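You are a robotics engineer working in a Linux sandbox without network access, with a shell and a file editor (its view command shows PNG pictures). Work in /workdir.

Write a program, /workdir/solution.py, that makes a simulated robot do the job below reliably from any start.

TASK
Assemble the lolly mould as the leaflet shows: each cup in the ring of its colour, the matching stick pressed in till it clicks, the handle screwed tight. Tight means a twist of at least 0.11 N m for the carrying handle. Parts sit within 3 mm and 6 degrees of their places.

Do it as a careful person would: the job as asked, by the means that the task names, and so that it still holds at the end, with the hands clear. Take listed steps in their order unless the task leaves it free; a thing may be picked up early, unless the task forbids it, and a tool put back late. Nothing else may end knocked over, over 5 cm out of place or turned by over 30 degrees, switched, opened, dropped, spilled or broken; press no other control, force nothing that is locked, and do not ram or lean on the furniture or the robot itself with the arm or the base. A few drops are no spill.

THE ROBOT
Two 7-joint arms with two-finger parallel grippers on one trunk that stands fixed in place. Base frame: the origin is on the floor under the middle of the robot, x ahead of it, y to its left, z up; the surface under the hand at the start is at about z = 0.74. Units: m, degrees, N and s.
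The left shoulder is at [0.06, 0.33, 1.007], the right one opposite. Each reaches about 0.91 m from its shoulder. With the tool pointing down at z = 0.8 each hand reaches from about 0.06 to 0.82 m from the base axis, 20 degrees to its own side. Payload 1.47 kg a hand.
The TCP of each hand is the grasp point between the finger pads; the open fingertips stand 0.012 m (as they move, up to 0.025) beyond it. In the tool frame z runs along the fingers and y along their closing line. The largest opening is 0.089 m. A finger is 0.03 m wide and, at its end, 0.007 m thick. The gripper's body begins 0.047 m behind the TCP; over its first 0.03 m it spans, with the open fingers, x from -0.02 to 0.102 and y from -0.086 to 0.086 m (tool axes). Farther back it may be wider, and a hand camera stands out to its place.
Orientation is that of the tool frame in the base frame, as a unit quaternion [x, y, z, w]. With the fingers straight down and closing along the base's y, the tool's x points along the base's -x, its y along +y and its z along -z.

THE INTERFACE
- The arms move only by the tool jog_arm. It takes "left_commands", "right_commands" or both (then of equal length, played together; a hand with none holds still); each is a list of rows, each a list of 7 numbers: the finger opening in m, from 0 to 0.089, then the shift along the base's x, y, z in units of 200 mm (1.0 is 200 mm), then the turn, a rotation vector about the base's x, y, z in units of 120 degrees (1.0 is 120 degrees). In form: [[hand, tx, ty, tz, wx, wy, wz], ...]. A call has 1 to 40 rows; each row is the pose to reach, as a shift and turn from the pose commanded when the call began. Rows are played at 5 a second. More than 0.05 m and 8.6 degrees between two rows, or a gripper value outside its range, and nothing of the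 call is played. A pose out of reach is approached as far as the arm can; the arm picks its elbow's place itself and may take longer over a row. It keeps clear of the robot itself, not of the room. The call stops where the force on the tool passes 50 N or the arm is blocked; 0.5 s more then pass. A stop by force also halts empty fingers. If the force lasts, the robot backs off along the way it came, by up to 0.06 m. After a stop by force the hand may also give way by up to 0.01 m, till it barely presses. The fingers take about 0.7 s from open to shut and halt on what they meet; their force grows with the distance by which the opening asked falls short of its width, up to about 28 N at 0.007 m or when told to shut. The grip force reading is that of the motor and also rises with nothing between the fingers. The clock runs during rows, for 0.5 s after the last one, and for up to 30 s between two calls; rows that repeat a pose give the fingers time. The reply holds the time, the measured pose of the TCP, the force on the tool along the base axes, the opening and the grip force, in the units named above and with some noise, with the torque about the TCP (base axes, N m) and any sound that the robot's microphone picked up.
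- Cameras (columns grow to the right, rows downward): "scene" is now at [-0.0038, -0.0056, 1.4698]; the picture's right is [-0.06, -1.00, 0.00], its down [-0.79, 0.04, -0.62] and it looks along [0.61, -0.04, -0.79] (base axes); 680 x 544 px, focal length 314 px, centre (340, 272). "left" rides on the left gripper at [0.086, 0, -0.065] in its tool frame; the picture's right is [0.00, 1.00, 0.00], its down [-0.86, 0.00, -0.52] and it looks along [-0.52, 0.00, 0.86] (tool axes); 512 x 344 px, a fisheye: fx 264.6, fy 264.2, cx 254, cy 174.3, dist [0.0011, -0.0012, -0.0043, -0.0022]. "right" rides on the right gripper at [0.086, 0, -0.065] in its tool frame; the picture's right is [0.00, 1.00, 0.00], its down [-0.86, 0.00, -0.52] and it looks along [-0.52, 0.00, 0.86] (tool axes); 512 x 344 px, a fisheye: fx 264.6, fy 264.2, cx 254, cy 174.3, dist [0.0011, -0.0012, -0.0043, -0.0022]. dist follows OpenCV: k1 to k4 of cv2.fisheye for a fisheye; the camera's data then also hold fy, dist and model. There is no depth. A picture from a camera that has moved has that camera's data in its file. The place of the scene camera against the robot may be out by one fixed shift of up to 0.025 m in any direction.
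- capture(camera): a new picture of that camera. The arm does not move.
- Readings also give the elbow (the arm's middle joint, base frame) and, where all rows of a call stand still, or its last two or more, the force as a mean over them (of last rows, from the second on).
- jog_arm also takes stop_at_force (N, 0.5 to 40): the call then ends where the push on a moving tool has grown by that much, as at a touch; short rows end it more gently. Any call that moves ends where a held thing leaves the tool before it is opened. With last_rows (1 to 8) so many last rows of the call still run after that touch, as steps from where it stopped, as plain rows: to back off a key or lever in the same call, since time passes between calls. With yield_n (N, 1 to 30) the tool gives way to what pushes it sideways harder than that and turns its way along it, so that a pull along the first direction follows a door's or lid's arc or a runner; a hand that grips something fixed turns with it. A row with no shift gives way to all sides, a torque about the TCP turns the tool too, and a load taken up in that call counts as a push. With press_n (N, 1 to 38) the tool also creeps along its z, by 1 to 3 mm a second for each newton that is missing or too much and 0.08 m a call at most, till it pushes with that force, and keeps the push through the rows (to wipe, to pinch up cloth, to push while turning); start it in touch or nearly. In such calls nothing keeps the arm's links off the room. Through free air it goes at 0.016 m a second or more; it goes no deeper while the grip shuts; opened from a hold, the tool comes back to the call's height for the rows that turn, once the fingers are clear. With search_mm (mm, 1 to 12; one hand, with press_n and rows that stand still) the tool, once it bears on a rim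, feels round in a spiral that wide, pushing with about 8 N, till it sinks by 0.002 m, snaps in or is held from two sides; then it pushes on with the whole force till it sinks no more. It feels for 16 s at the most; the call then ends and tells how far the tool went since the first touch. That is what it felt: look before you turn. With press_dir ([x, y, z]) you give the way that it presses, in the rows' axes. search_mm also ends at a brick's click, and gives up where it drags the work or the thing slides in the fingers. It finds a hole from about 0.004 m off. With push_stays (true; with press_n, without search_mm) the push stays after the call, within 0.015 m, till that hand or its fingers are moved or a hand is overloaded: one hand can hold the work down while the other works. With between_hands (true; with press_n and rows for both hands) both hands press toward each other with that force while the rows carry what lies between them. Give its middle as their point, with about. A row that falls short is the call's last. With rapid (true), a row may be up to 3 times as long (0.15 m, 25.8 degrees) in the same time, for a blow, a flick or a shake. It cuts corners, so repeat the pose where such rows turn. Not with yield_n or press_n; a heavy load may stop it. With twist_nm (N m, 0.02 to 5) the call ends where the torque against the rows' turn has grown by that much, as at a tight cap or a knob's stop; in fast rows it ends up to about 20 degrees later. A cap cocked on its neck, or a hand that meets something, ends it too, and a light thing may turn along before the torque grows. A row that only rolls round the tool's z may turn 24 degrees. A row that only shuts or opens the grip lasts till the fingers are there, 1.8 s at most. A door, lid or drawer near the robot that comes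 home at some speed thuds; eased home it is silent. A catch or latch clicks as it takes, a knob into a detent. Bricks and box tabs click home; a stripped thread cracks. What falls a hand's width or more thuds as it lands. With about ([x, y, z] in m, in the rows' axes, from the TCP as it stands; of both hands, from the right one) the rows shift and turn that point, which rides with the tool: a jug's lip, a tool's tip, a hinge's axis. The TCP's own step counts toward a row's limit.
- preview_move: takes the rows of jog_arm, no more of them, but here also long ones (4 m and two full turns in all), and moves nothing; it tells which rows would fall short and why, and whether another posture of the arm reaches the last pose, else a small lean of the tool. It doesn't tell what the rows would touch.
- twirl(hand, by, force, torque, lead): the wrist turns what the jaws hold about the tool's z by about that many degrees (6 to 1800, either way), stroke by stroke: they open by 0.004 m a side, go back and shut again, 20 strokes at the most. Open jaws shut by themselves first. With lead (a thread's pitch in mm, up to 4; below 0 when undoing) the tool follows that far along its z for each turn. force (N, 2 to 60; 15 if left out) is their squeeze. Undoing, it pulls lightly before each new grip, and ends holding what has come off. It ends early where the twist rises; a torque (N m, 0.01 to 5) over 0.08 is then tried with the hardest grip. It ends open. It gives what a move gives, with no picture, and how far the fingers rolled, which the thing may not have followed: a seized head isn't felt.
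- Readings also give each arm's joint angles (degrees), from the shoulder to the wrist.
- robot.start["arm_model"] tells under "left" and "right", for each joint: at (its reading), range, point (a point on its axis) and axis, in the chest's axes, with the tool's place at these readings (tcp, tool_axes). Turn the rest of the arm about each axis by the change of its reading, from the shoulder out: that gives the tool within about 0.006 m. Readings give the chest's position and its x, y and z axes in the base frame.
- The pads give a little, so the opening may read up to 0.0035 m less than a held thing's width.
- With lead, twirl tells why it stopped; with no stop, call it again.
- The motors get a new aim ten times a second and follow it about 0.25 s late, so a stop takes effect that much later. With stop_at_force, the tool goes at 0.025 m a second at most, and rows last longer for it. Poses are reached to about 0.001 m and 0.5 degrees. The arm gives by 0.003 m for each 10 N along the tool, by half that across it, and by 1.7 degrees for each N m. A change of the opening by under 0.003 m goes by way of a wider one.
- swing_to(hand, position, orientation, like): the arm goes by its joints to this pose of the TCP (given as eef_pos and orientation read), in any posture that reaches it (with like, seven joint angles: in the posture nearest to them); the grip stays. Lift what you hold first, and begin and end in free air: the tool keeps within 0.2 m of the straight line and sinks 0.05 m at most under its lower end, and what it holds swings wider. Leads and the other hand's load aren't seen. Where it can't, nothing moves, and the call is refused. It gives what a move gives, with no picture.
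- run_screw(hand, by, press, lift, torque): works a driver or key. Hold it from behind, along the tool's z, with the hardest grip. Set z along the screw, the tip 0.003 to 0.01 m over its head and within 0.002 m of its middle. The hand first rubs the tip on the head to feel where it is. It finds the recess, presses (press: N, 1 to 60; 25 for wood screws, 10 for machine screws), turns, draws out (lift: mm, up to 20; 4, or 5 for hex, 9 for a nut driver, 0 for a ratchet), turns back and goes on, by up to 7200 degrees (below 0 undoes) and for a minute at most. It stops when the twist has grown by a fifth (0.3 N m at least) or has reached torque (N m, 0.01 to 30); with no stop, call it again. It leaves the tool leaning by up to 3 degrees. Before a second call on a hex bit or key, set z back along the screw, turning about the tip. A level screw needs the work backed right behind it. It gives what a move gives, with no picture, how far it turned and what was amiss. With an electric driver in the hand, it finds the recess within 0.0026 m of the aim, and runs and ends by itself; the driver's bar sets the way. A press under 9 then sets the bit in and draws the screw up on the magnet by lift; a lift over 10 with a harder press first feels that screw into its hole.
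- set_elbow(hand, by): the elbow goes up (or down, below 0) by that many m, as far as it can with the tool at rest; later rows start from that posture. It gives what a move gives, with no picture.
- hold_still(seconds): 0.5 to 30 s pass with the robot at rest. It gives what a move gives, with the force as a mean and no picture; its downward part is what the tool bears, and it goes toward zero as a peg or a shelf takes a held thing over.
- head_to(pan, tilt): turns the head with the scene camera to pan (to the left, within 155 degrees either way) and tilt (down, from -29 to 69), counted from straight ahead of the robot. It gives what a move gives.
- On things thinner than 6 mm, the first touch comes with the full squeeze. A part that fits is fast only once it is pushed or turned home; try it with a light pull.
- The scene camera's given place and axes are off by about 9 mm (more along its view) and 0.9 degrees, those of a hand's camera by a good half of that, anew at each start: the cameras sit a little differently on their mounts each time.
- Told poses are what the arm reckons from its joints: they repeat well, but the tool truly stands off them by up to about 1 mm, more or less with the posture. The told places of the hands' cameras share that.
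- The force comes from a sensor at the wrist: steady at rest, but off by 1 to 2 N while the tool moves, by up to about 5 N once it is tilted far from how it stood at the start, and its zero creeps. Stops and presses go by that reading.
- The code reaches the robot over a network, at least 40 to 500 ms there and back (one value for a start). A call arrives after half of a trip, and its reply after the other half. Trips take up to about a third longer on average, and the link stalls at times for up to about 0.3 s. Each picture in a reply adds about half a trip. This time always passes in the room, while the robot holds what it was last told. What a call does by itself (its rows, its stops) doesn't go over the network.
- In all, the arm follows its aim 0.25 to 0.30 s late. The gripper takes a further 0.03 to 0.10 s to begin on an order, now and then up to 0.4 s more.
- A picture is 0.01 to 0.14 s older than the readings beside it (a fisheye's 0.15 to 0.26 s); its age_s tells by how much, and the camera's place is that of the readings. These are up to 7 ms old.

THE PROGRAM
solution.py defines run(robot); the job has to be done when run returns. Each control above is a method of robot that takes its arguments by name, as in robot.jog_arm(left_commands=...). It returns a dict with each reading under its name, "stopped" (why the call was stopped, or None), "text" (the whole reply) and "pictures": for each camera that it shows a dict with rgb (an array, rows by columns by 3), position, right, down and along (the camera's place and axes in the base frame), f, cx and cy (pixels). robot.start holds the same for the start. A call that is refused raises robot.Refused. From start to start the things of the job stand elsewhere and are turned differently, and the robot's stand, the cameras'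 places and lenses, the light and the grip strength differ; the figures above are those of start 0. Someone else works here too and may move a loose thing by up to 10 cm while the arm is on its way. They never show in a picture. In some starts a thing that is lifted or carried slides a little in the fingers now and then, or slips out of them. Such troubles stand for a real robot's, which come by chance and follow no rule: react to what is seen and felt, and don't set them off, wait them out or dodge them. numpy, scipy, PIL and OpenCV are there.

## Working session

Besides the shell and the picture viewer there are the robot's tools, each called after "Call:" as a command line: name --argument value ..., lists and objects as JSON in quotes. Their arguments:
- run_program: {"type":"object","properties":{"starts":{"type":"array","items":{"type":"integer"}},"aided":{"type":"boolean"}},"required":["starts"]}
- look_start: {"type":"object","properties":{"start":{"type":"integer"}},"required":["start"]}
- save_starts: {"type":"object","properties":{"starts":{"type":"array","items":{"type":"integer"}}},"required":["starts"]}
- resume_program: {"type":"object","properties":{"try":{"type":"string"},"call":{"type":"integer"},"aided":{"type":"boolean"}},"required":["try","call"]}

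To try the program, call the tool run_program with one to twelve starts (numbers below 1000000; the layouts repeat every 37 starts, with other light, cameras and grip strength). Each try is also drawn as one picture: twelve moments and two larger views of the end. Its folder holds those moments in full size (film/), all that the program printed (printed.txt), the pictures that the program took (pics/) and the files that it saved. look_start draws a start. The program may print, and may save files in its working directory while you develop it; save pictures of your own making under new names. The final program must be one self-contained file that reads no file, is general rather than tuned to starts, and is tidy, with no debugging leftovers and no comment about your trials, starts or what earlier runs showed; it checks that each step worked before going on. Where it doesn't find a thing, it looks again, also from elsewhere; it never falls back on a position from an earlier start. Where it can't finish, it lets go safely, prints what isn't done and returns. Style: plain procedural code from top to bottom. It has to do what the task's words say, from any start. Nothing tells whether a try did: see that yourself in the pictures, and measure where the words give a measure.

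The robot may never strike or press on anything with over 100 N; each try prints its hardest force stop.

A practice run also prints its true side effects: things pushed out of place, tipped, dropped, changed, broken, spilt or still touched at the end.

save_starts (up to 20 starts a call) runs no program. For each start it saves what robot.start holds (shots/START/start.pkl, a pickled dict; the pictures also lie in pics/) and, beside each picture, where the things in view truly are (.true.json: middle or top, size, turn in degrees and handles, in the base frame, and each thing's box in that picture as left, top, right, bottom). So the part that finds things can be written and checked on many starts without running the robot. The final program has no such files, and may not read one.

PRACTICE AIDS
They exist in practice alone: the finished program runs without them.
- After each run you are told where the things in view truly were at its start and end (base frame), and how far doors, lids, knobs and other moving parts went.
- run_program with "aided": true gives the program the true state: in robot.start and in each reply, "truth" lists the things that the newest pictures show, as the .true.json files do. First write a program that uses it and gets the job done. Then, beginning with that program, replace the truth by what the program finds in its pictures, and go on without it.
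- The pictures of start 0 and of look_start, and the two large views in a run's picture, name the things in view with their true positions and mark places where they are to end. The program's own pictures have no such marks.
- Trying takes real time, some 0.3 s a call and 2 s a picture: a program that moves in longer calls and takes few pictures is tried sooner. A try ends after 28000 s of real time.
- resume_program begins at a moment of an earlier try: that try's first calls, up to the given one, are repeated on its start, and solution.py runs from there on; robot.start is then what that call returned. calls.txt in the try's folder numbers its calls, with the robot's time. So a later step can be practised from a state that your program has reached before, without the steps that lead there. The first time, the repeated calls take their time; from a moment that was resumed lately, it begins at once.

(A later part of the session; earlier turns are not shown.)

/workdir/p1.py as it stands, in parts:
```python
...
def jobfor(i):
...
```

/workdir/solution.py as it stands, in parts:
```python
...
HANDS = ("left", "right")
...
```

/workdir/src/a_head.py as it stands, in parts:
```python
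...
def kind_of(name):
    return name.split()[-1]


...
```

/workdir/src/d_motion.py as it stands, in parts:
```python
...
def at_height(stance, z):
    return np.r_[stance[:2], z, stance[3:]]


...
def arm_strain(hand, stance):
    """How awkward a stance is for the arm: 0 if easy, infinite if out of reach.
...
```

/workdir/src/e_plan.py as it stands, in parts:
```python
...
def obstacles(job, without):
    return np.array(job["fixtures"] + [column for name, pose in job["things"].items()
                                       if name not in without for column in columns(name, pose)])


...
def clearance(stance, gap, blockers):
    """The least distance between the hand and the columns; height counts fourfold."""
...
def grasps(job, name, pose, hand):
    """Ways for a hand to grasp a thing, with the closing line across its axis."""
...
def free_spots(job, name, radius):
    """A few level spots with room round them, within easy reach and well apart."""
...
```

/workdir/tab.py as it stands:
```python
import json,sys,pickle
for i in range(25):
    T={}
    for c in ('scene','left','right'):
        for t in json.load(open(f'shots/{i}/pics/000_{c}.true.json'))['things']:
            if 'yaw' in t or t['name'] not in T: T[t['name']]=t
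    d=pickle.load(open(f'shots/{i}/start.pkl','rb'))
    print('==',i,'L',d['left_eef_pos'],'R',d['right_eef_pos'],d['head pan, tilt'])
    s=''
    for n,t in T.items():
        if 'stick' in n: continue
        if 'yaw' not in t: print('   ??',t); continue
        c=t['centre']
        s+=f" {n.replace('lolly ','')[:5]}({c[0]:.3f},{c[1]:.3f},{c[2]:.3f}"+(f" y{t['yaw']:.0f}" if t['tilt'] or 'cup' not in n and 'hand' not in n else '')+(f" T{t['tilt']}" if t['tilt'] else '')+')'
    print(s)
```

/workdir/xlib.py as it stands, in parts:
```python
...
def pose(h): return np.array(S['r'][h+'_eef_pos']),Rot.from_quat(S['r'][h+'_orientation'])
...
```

```bash
cd /workdir; cat f1.py; cat xlib.py; grep -n "def vantage" -A12 runs/009_start1/solution.py; cat e4.py; cat pr.sh mont.py; ls runs runs/009_start1; nproc
```

```text
from dev import *
import time,sys,os
globals().update(G:=src('a','b','c')); g=globals()
np.set_printoptions(precision=4,suppress=True,linewidth=170)
TN={'stand':'lolly stand','handle':'carrying handle',**{f'{c} {k}':f'{c} lolly {k}' for c in COLOURS for k in('stick','cup')}}
MID={'stand':.0385,'cup':.04,'stick':0,'handle':.054}
def tool_of(p):
    A=np.column_stack([p['right'],p['down'],p['along']]); B=np.array([[0,1,0],[-.8564,0,-.5163],[-.5163,0,.8564]]).T
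    R=A@B.T; return p['position']-R@np.array([.086,0,-.065]),R
def views_of(d,gap=.089):
    fs=[f for f in sorted(glob.glob(d+'/pics/*.png')) if 'scene' not in f]
    cams={h:{'cast':colour_cast(load([f for f in fs if h in f][0])['rgb']),'error':np.zeros(6)} for h in HANDS}
    V=[]
    for f in fs:
        p=load(f); v=make_view(p,cams['left' if 'left' in f else 'right']); t=tool_of(p)
        v['tool']=t; V.append(v); remask(v,gap)
    return V,cams
def remask(v,gap=.089):
    t=v['tool']; v['open']=np.pad(np.ones((336,504),np.uint8),4)
    for lo,hi in finger_boxes(gap): mask_off(v,t[0]+box_points(lo,hi,.005).reshape(-1,3)@t[1].T)
if __name__=='__main__':
  for st in sys.argv[1:]:
    d=f'runs/009_start{st}'; T=json.load(open(d+'/truth.json')); V,cams=views_of(d); t0=time.time()
    vol=carve(V[2:10],(0.3,-0.56,0.744),(0.98,0.52,0.868)); t1=time.time()
    b=find_board(V[2:10]); s=find_stand(vol); t2=time.time()
    s2=fit('stand',s,V[2:],(.01,.01,.01,4,4,5),reaches=(12,10,8,6,4,3,2,2),calibrate=True)
    if angle_between(s2[1][:,2],UP)<1.5: s2=fit('stand',(np.r_[s2[0][:2],BOARD_Z],spin(np.radians(bearing(s2[1][:,0]))*UP)),V[2:],(.01,.01,.0002,.2,.2,5),reaches=(4,3,2,2),calibrate=True)
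    tb=T.get('white backdrop board'); ts=T['lolly stand']
    if 0: print(f'== {st} board err',tb and ((b[0]-tb['centre'])[:2]*1000).round(),tb and round(bearing(b[1][:,0])-tb['yaw']-90,1),'stand rough',((s[0]-s2[0])*1000).round(),round(wrap(bearing(s[1][:,0])-ts['yaw']-180)),'fit',((along(s2,.0385)-ts['centre'])*1000).round(1),round(wrap(bearing(s2[1][:,0])-ts['yaw']-180),1),round(angle_between(s2[1][:,2],UP),1),round(support('stand',s2,V[10:]),2),[(c['error']*1000).round() for c in cams.values()])
    [remask(v) for v in V]
    vol=carve(V[2:],(0.3,-0.56,0.744),(0.98,0.52,0.868)); t3=time.time(); o=''; F=[]
    for n in TN:
        if n=='stand': continue
        tk=[along(q,.015) for m,q in F if m==n.replace('cup','stick')]; p,sp=find_part(n,V[2:],vol,b,tk); alt=find_part(n,V[2:],vol,b,tk+[along(p,h) for h in (0,.03,.06,.1)])[1] if p else 0; t=T[TN[n]]
        if p is None: o+=f' {n}:NONE'; continue
        e=np.linalg.norm(along(p,MID[kind_of(n)])-t['centre'])*1000; tl=angle_between(p[1][:,2],UP); F.append((n,p))
        if '-v' in os.environ.get('V','') and e>5: print(n,t['centre'],peaks(vol,pieces(n)[0][0],8).round(3).tolist())
        o+=f" {n[0]}{kind_of(n)[0]}:{sp*100:.0f}|{alt*100:.0f}/{e:.1f}"+(f"/T{tl:.0f}" if tl>2 else '')+('!!!' if e>3.5 or abs(tl-t['tilt'])>4 else '')
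    print(st,o,f't {t1-t0:.1f} {t2-t1:.1f} {t3-t2:.1f} {time.time()-t3:.1f}')
    ims=[draw(g,v,F+[('stand',s2)],2) for v in V[2:10]]
    for im,v in zip(ims,V[2:10]): im[cv2.resize(v['open'],None,fx=2,fy=2,interpolation=0)==0]//=np.array([1,2,1],np.uint8); im[cv2.resize(v['open'],None,fx=2,fy=2,interpolation=0)==0]+=np.array([0,60,0],np.uint8)
    tile(ims[4:],2,f'v/f{st}.png')
import numpy as np, json, pickle, time
from scipy.spatial.transform import Rotation as Rot
S={}
COL=['red','orange','yellow','green','blue','purple']
def ori(psi,phi=0):
    return Rot.from_euler('ZY',[psi,-phi],degrees=True)*Rot.from_quat([1,0,0,0])
def note(r,tag='',h=None):
    S.setdefault('r',{}).update(r)
    if 'truth' in r and r['truth']:
        t=r['truth']; t=t['things'] if isinstance(t,dict) else t
        for a in t: S['T'][a['name']]=a
    std=('clock','left_e','right_e','left_o','right_o','left_w','right_w','left_f','right_f','left_g','right_g','left_j','right_j','chest','head','left joints','right joints')
    extra=[l for l in r['text'].split('\n') if not l.startswith(std)]
    if h: print(f"{r['clock']:.1f} {tag} {h[0]} p={r[h+'_eef_pos']} F={r[h+'_wrist_force']} T={r[h+'_wrist_torque']} gap={r[h+'_finger_gap']} gf={r[h+'_gripper_force']} j={[round(a) for a in r[h+'_joint angles']]}",r['stopped'] or '',*extra)
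    return r
def init(robot):
    S['robot']=robot; S['T']={}; note(robot.start); S['gap']={h:0.089 for h in('left','right')}
    S['ang']={}
    for h in('left','right') if 'left_orientation' in robot.start else ():
        M=Rot.from_quat(robot.start[h+'_orientation']).as_matrix()
        psi=np.degrees(np.arctan2(M[0,1],-M[1,1]))
        if h=='left' and psi>150: psi-=360
        if h=='right' and psi<-150: psi+=360
        S['ang'][h]=np.array([psi,np.degrees(np.arctan2(M[2,0],-M[2,2]))])
def pose(h): return np.array(S['r'][h+'_eef_pos']),Rot.from_quat(S['r'][h+'_orientation'])
def go(h,p=None,psi=None,phi=None,gap=None,step=0.04,hold=0,tag='go',d=None,**kw):
    p0,R0=pose(h); a0=S['ang'][h]
    p=p0 if p is None else np.array(p,float)
    if d is not None: p=p+d
    a=np.array([a0[0] if psi is None else psi,a0[1] if phi is None else phi],float)
    if gap is not None: S['gap'][h]=gap
    n=int(max(np.linalg.norm(p-p0)/step,np.linalg.norm(a-a0)/7.5))+1
    P=[(p0+(p-p0)*k/n,ori(*(a0+(a-a0)*k/n))) for k in range(1,n+1)]; P+=P[-1:]*hold
    for i in range(0,len(P),20):
        p0,R0=pose(h)
        rows=[[S['gap'][h],*((q-p0)/0.2),*(np.degrees((R*R0.inv()).as_rotvec())/120)] for q,R in P[i:i+20]]
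        r=note(S['robot'].jog_arm(**{h+'_commands':rows},**kw),tag,h)
        if r['stopped']: break
    S['ang'][h]=a
    return r
def grip(h,g,n=2):
    S['gap'][h]=g
    return note(S['robot'].jog_arm(**{h+'_commands':[[g,0,0,0,0,0,0]]*n}),'grip',h)
def still(h,n=5,tag='still',**kw):
    return note(S['robot'].jog_arm(**{h+'_commands':[[S['gap'][h],0,0,0,0,0,0]]*n},**kw),tag,h)
def cap(c):
    r=note(S['robot'].capture(camera=c)); return r['pictures'][c]
def tr(n):
    t=S['T'][n]; print('   TRUTH',{k:v for k,v in t.items() if k not in('box','size')}); return t
def ring(c):
    t=S['T']['lolly stand']; a=np.radians(t['yaw']+180-60*COL.index(c))
    return np.array(t['centre'][:2])+0.0605*np.array([np.cos(a),np.sin(a)])
428:def vantage(hand, point, turn, lean, z):
429-    """A stance at height z, within reach, from which the hand's camera sees the point."""
430-    swing = outward(hand, point) + turn
431-    back = (z + 0.08 - point[2]) * np.tan(np.radians(lean - 36)) + 0.086 * np.cos(np.radians(lean))
432-    stance = np.r_[(point - back * heading(swing))[:2], z, swing, lean]
433-    toward = heading(outward(hand, stance))[:2] * (1 if np.hypot(*(stance[:2] - SHOULDER[hand][:2])) < 0.45 else -1)
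434-    while spare_reach(hand, at_height(stance, max(z, TRAVEL_Z))) < 0.01:
435-        stance[:2] += 0.01 * toward
436-    return stance
437-
438-
439-def run(robot):
440-    job={"robot":robot,"readings":dict(robot.start),"opening":{h:0.089 for h in HANDS}}
def run(robot):
    job={"robot":robot,"readings":dict(robot.start),"opening":{h:0.089 for h in HANDS}}
    T={}
    def cap(h):
        r=robot.capture(camera=h)
        t=r['truth']; t=t['things'] if isinstance(t,dict) else t
        for a in t: T[a['name']]=a
    def log(r,hs):
        for h in hs: print(r['clock'],h,hand_stance(job,h).round(3),r[h+'_joint angles'],r['stopped'])
    for x,lean,ys in ((0.44,25,(0.11,0.33)),(0.62,40,(0.33,0.11))):
        for y in ys:
            r=move(job,{"left":[np.array([x,y,TRAVEL_Z,0,lean])],"right":[np.array([x,y-0.44,TRAVEL_Z,0,lean])]}); log(r,HANDS)
            cap('left');cap('right')
    c=np.array(T['lolly stand']['centre'])
    for h in HANDS:
        for k,(turn,lean) in enumerate(((-80,10),(0,55),(80,10))):
            s=vantage(h,c,turn,lean,0.94)
            r=travel(job,h,s) if k==0 else move(job,{h:[s]})
            print('aim',s.round(3)); log(r,[h]); cap(h)
    json.dump(T,open('truth.json','w'))
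#!/bin/bash
for d in $(ls -d runs/* | tail -${1:-1}); do echo $d; sed -E 's/(left|right)_mean force: \[[^]]*\]//g; s/the commanded pose now.*//' $d/printed.txt | grep -vE '^(left_|chest|head|right_e|right_o|right_j)' | cut -c1-${2:-330}; done
import sys
from PIL import Image, ImageDraw
# usage: mont.py out scale cols files...
out,scale,cols=sys.argv[1],float(sys.argv[2]),int(sys.argv[3]); fs=sys.argv[4:]
ims=[]
for f in fs:
    box=None
    if '@' in f: f,b=f.split('@'); box=tuple(map(int,b.split(',')))
    im=Image.open(f).convert('RGB')
    if box: im=im.crop(box)
    im=im.resize((int(im.width*scale),int(im.height*scale)),Image.LANCZOS)
    ImageDraw.Draw(im).text((3,3),f.split('/')[-1],fill=(255,0,255))
    ims.append(im)
w=max(i.width for i in ims);h=max(i.height for i in ims)
W=Image.new('RGB',(w*min(cols,len(ims)),h*((len(ims)+cols-1)//cols)))
for i,im in enumerate(ims): W.paste(im,((i%cols)*w,(i//cols)*h))
W.save(out)
runs:
003_start17
004_start0
005_start0
006_start0
007_start0
007_start17
008_start0
009_start1
009_start11
009_start12
009_start13
009_start17
009_start18
009_start2
009_start21
009_start23
009_start4
009_start7
009_start8

runs/009_start1:
calls.txt
film
film.png
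pics
printed.txt
solution.py
truth.json
2
```

View /workdir/start0/pics/000_scene.png

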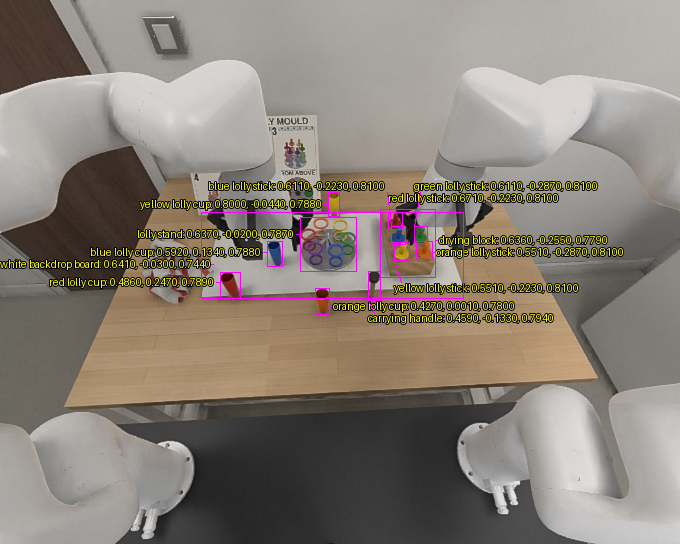

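```bash
cd /workdir; cat > p2.py <<'E'
import sys; a=sys.argv[1:]; sys.argv=sys.argv[:1]
exec(open('p1.py').read())
for i,n in ((12,'yellow cup'),(18,'handle')):
    job=jobfor(i); pose=job['things'][n]; print(i,n,pose[0],pose[1][:,2],job['board'][0])
    B=obstacles(job,[n])
    for h in HANDS:
        for g in grasps(job,n,pose,h):
            s1,s2=arm_strain(h,g),arm_strain(h,at_height(g,1.0))
            if s1<np.inf or s2<np.inf: print(h,g,round(s1,2),round(s2,2),round(clearance(g,WIDTH[kind_of(n)]+.016,B),3))
    print(free_spots(job,n,.05),free_spots(job,n,.015))
job=jobfor(14); print({k:v[0].round(3).tolist() for k,v in job['things'].items()},job['board'][0])
E
python p2.py; python tab.py 2>/dev/null | head -80 | cut -c1-220
```

```text
12 yellow cup [ 0.799 -0.112  0.752] [0.954 0.292 0.07 ] [ 0.633 -0.041  0.748]
right [ 0.864 -0.092  0.771 17.    35.   ] 1.37 inf 0.027
right [ 0.864 -0.092  0.77  17.    45.   ] inf 0.63 0.009
[array([ 0.36, -0.06,  0.74]), array([0.34, 0.04, 0.74]), array([0.36, 0.14, 0.74]), array([ 0.38, -0.16,  0.74]), array([0.4 , 0.24, 0.74])] [array([ 0.36, -0.06,  0.74]), array([0.34, 0.04, 0.74]), array([0.36, 0.14, 0.74]), array([ 0.38, -0.16,  0.74]), array([0.42, 0.24, 0.74])]
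18 handle [ 0.855 -0.329  0.747] [0.846 0.529 0.07 ] [ 0.691 -0.08   0.748]
[array([ 0.46, -0.06,  0.74]), array([ 0.4 , -0.14,  0.74]), array([0.4 , 0.22, 0.74]), array([ 0.44, -0.24,  0.74]), array([0.6  , 0.16 , 0.748])] [array([ 0.48, -0.06,  0.74]), array([ 0.4 , -0.12,  0.74]), array([ 0.46, -0.2 ,  0.74]), array([0.4 , 0.22, 0.74]), array([ 0.4 , -0.28,  0.74])]
{'stand': [0.729, -0.006, 0.748], 'handle': [0.556, 0.02, 0.748], 'red stick': [0.721, -0.173, 0.81], 'red cup': [0.544, 0.121, 0.748], 'orange stick': [0.601, -0.237, 0.81], 'orange cup': [0.656, 0.289, 0.749], 'yellow stick': [0.601, -0.173, 0.81], 'yellow cup': [0.47, 0.135, 0.74], 'green stick': [0.661, -0.237, 0.81], 'green cup': [0.728, 0.313, 0.749], 'blue stick': [0.661, -0.173, 0.81], 'blue cup': [0.484, -0.066, 0.74], 'purple stick': [0.721, -0.237, 0.81], 'purple cup': [0.776, 0.226, 0.749]} [0.691 0.02  0.748]
== 0 L [0.3812, 0.0891, 1.065] R [0.4033, -0.2271, 1.0447] [-3.3, 52.0]
 stand(0.637,-0.020,0.787 y-100) red c(0.486,0.247,0.789) orang(0.427,0.001,0.780) yello(0.800,-0.044,0.788) green(0.773,0.293,0.789) blue (0.592,0.134,0.788) purpl(0.769,0.184,0.789) carry(0.459,-0.133,0.794) dryin(0.63
== 1 L [0.4306, 0.1699, 1.0723] R [0.4466, -0.2197, 1.0811] [2.4, 49.5]
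 stand(0.672,0.027,0.786 y-171) red c(0.473,0.088,0.755 y104 T87) orang(0.509,0.200,0.780) yello(0.728,0.197,0.788) green(0.813,0.273,0.788) blue (0.738,0.314,0.788) purpl(0.479,-0.010,0.756 y96 T87) carry(0.805,-0.218,0
== 2 L [0.4296, 0.173, 1.0483] R [0.3302, -0.6261, 1.0505] [-5.5, 55.4]
   ?? {'name': 'tea towel', 'centre': [0.585, 0.447, 0.761], 'corners': [[0.464, 0.397, 0.745], [0.567, 0.32, 0.756], [0.721, 0.474, 0.759], [0.672, 0.531, 0.757]], 'top_z': 0.812, 'own_corners': [[0.703, 0.467, 0.741], 
 stand(0.499,-0.065,0.787 y164) red c(0.837,-0.061,0.780) orang(0.703,0.137,0.788) yello(0.777,0.120,0.788) green(0.683,0.018,0.788) blue (0.760,0.326,0.789) purpl(0.487,0.231,0.789) carry(0.568,-0.347,0.802) white(0.641
== 3 L [0.421, 0.1913, 1.079] R [0.3553, -0.6006, 1.069] [0.3, 42.8]
 stand(0.547,0.032,0.786 y-43) red c(0.767,-0.038,0.788) orang(0.531,0.282,0.788) yello(0.614,0.226,0.788) green(0.525,0.208,0.788) blue (0.791,0.021,0.788) purpl(0.733,0.105,0.788) carry(0.560,-0.311,0.802) white(0.641,
== 4 L [0.3859, 0.0699, 1.0761] R [0.4807, -0.3522, 0.9983] [-0.9, 47.9]
 stand(0.640,-0.090,0.787 y134) red c(0.650,0.120,0.788) orang(0.523,0.167,0.789) yello(0.806,0.038,0.788) green(0.575,0.226,0.789) blue (0.581,0.150,0.789) purpl(0.727,0.178,0.789) carry(0.807,-0.180,0.802) dryin(0.671,
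== 5 L [0.4373, 0.1506, 1.0566] R [0.3982, -0.2349, 1.0408] [-4.3, 50.6]
 stand(0.519,0.001,0.787 y157) red c(0.499,0.149,0.788) orang(0.595,0.164,0.789) yello(0.756,0.165,0.789) green(0.678,0.106,0.788) blue (0.485,0.229,0.789) purpl(0.720,-0.032,0.788) carry(0.455,-0.155,0.794) dryin(0.636,
== 6 L [0.4291, 0.1745, 1.0785] R [0.3589, -0.5966, 1.074] [7.6, 47.3]
 stand(0.646,-0.010,0.787 y-155) red c(0.824,0.335,0.789) orang(0.694,0.333,0.789) yello(0.832,0.171,0.788) green(0.673,0.272,0.789) blue (0.583,0.257,0.789) purpl(0.606,0.345,0.789) carry(0.550,-0.207,0.802)
== 7 L [0.3533, 0.169, 1.1039] R [0.3964, -0.2379, 1.0569] [5.4, 48.5]
 stand(0.722,-0.035,0.787 y-20) red c(0.494,0.123,0.780) orang(0.470,-0.046,0.780) yello(0.665,0.153,0.789) green(0.472,0.270,0.755 y-91 T87) blue (0.476,-0.108,0.756 y85 T87) purpl(0.762,0.244,0.789) carry(0.476,-0.263,
== 8 L [0.4279, 0.1763, 1.0806] R [0.3459, -0.6107, 1.0329] [-1.9, 53.4]
   ?? {'name': 'tea towel', 'centre': [0.585, 0.447, 0.761], 'corners': [[0.464, 0.397, 0.744], [0.566, 0.317, 0.754], [0.721, 0.474, 0.759], [0.672, 0.531, 0.757]], 'top_z': 0.812, 'own_corners': [[0.703, 0.467, 0.741],
 stand(0.626,-0.007,0.787 y10) red c(0.583,0.227,0.789) orang(0.383,0.295,0.756 y67 T87) yello(0.544,0.154,0.788) green(0.513,0.259,0.789) blue (0.437,0.101,0.788) purpl(0.640,0.290,0.789) carry(0.695,-0.179,0.802) white
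== 9 L [0.4797, 0.2736, 0.995] R [0.423, -0.1878, 1.0325] [15.4, 51.7]
 stand(0.627,0.077,0.787 y-156) red c(0.773,0.391,0.789) orang(0.595,0.326,0.789) yello(0.501,0.231,0.788) green(0.680,0.349,0.789) blue (0.485,0.017,0.788) purpl(0.420,0.149,0.756 y-91 T87) carry(0.428,-0.174,0.752 y62 
== 10 L [0.3724, 0.1204, 1.098] R [0.4168, -0.2012, 1.0456] [-10.1, 55.3]
 stand(0.656,-0.018,0.787 y-99) red c(0.428,0.124,0.755 y-90 T87) orang(0.617,0.271,0.789) yello(0.661,0.189,0.788) green(0.754,0.379,0.789) blue (0.441,-0.023,0.780) purpl(0.388,0.177,0.780) carry(0.810,-0.118,0.794) dr
== 11 L [0.4143, 0.2055, 1.0472] R [0.352, -0.604, 1.1019] [16.7, 47.9]
 stand(0.692,0.011,0.787 y-90) red c(0.541,0.032,0.788) orang(0.792,0.187,0.788) yello(0.702,0.212,0.788) green(0.484,0.173,0.780) blue (0.488,0.306,0.755 y-87 T87) purpl(0.548,0.179,0.788) carry(0.813,-0.225,0.802)
== 12 L [0.3768, 0.1069, 1.0962] R [0.3986, -0.2359, 1.0697] [-9.8, 50.3]
 stand(0.633,-0.041,0.787 y-92) red c(0.489,0.000,0.788) orang(0.542,0.170,0.788) yello(0.837,-0.100,0.755 y-73 T87) green(0.647,0.119,0.788) blue (0.488,0.087,0.788) purpl(0.760,0.171,0.788) carry(0.515,-0.171,0.802) dr
== 13 L [0.3903, 0.0344, 1.0692] R [0.364, -0.2859, 1.0861] [-13.1, 52.2]
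 stand(0.651,-0.168,0.787 y-87) red c(0.479,-0.221,0.788) orang(0.500,0.155,0.789) yello(0.731,0.077,0.789) green(0.752,0.161,0.789) blue (0.410,-0.017,0.756 y75 T87) purpl(0.477,0.071,0.789) carry(0.769,-0.420,0.802) dr
== 14 L [0.4259, 0.1815, 1.025] R [0.349, -0.6071, 1.0174] [5.5, 43.0]
 stand(0.729,-0.006,0.787 y-179) red c(0.544,0.121,0.788) orang(0.656,0.289,0.789) yello(0.470,0.135,0.780) green(0.728,0.313,0.789) blue (0.484,-0.066,0.780) purpl(0.776,0.226,0.789) carry(0.556,0.020,0.802) white(0.691
== 15 L [0.4905, 0.6153, 1.001] R [0.3046, -0.6472, 1.0563] [-11.4, 44.6]
   ?? {'name': 'tea towel', 'centre': [0.635, 0.397, 0.762], 'corners': [[0.515, 0.348, 0.746], [0.619, 0.272, 0.76], [0.771, 0.424, 0.759], [0.722, 0.481, 0.757]], 'top_z': 0.813, 'own_corners': [[0.753, 0.417, 0.741], 
 stand(0.670,-0.125,0.786 y-69) red c(0.708,0.116,0.788) orang(0.556,0.206,0.788) yello(0.737,0.040,0.788) green(0.574,0.093,0.788) blue (0.523,-0.159,0.788) purpl(0.637,0.185,0.788) carry(0.524,-0.393,0.802)
== 16 L [0.44, 0.1431, 0.9971] R [0.3438, -0.6132, 1.0999] [1.8, 49.3]
 stand(0.635,0.042,0.787 y151) red c(0.734,0.203,0.788) orang(0.480,0.198,0.780) yello(0.759,-0.105,0.788) green(0.583,0.308,0.789) blue (0.678,0.311,0.789) purpl(0.757,0.305,0.789) carry(0.817,-0.084,0.802) white(0.676,
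== 17 L [0.3885, 0.0509, 1.0771] R [0.3958, -0.2396, 1.0923] [-6.5, 51.2]
 stand(0.457,-0.092,0.785 y-176 T5) red c(0.649,0.055,0.788) orang(0.498,0.060,0.788) yello(0.654,-0.131,0.788) green(0.490,0.215,0.789) blue (0.723,0.122,0.789) purpl(0.528,0.129,0.789) carry(0.723,-0.416,0.802) dryin(0
== 18 L [0.4477, 0.1181, 1.0057] R [0.3994, -0.2338, 1.1] [-3.9, 49.4]
   ?? {'name': 'tea towel', 'centre': [0.635, 0.397, 0.761], 'corners': [[0.514, 0.347, 0.745], [0.617, 0.27, 0.756], [0.771, 0.424, 0.759], [0.722, 0.481, 0.756]], 'top_z': 0.813, 'own_corners': [[0.753, 0.417, 0.741], 
 stand(0.716,-0.089,0.787 y5) red c(0.631,0.063,0.788) orang(0.690,0.120,0.789) yello(0.455,0.081,0.780) green(0.793,0.090,0.788) blue (0.539,0.234,0.789) purpl(0.803,0.248,0.789) carry(0.901,-0.300,0.751 y-58 T85) white
== 19 L [0.4376, 0.1507, 1.0083] R [0.3992, -0.2362, 1.0684] [0.1, 48.5]
 stand(0.582,-0.013,0.787 y-99) red c(0.715,0.147,0.788) orang(0.486,0.132,0.788) yello(0.762,0.293,0.789) green(0.487,0.190,0.789) blue (0.846,-0.087,0.756 y83 T87) purpl(0.784,0.059,0.788) carry(0.798,-0.295,0.802) dry
== 20 L [0.4165, 0.2024, 1.0282] R [0.3837, -0.567, 1.0698] [-3.1, 47.1]
 stand(0.566,0.084,0.787 y-170) red c(0.665,0.314,0.789) orang(0.718,0.118,0.788) yello(0.786,0.287,0.789) green(0.640,0.228,0.788) blue (0.794,0.022,0.788) purpl(0.457,0.290,0.780) carry(0.657,-0.061,0.802) white(0.691,
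== 21 L [0.4286, 0.1744, 1.0185] R [0.355, -0.601, 1.0356] [13.3, 49.4]
   ?? {'name': 'tea towel', 'centre': [0.584, 0.497, 0.761], 'corners': [[0.463, 0.447, 0.744], [0.566, 0.37, 0.756], [0.721, 0.524, 0.759], [0.672, 0.581, 0.756]], 'top_z': 0.812, 'own_corners': [[0.703, 0.517, 0.741], 
 stand(0.684,0.036,0.787 y127) red c(0.451,-0.033,0.780) orang(0.486,0.335,0.789) yello(0.528,0.126,0.788) green(0.745,0.326,0.789) blue (0.433,0.162,0.780) purpl(0.503,0.234,0.789) carry(0.818,-0.166,0.794) white(0.641,
== 22 L [0.3703, 0.1271, 1.084] R [0.4151, -0.2673, 1.0402] [-5.9, 49.8]
 stand(0.690,-0.051,0.787 y37) red c(0.572,0.262,0.789) orang(0.455,0.242,0.780) yello(0.490,0.102,0.780) green(0.620,0.204,0.789) blue (0.490,-0.206,0.780) purpl(0.754,0.120,0.788) carry(0.563,-0.387,0.802) dryin(0.672,
== 23 L [0.4445, 0.1288, 1.0486] R [0.4276, -0.1757, 1.0765] [-6.2, 51.4]
 stand(0.632,0.002,0.786 y-90) red c(0.429,-0.007,0.756 y-76 T87) orang(0.625,0.262,0.788) yello(0.681,0.178,0.788) green(0.696,0.302,0.788) blue (0.434,0.086,0.780) purpl(0.492,0.170,0.788) carry(0.420,-0.268,0.752 y-12
== 24 L [0.4065, 0.2211, 1.0622] R [0.4588, -0.658, 1.0674] [-1.3, 51.1]
   ?? {'name': 'tea towel', 'centre': [0.585, 0.497, 0.761], 'corners': [[0.464, 0.447, 0.745], [0.567, 0.37, 0.756], [0.721, 0.524, 0.759], [0.672, 0.581, 0.756]], 'top_z': 0.812, 'own_corners': [[0.703, 0.517, 0.741], 
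 stand(0.626,0.013,0.787 y-78) red c(0.497,0.163,0.788) orang(0.437,0.280,0.780) yello(0.608,0.271,0.789) green(0.783,0.203,0.788) blue (0.545,0.227,0.789) purpl(0.771,0.349,0.789) carry(0.633,-0.309,0.802) white(0.641,0
```

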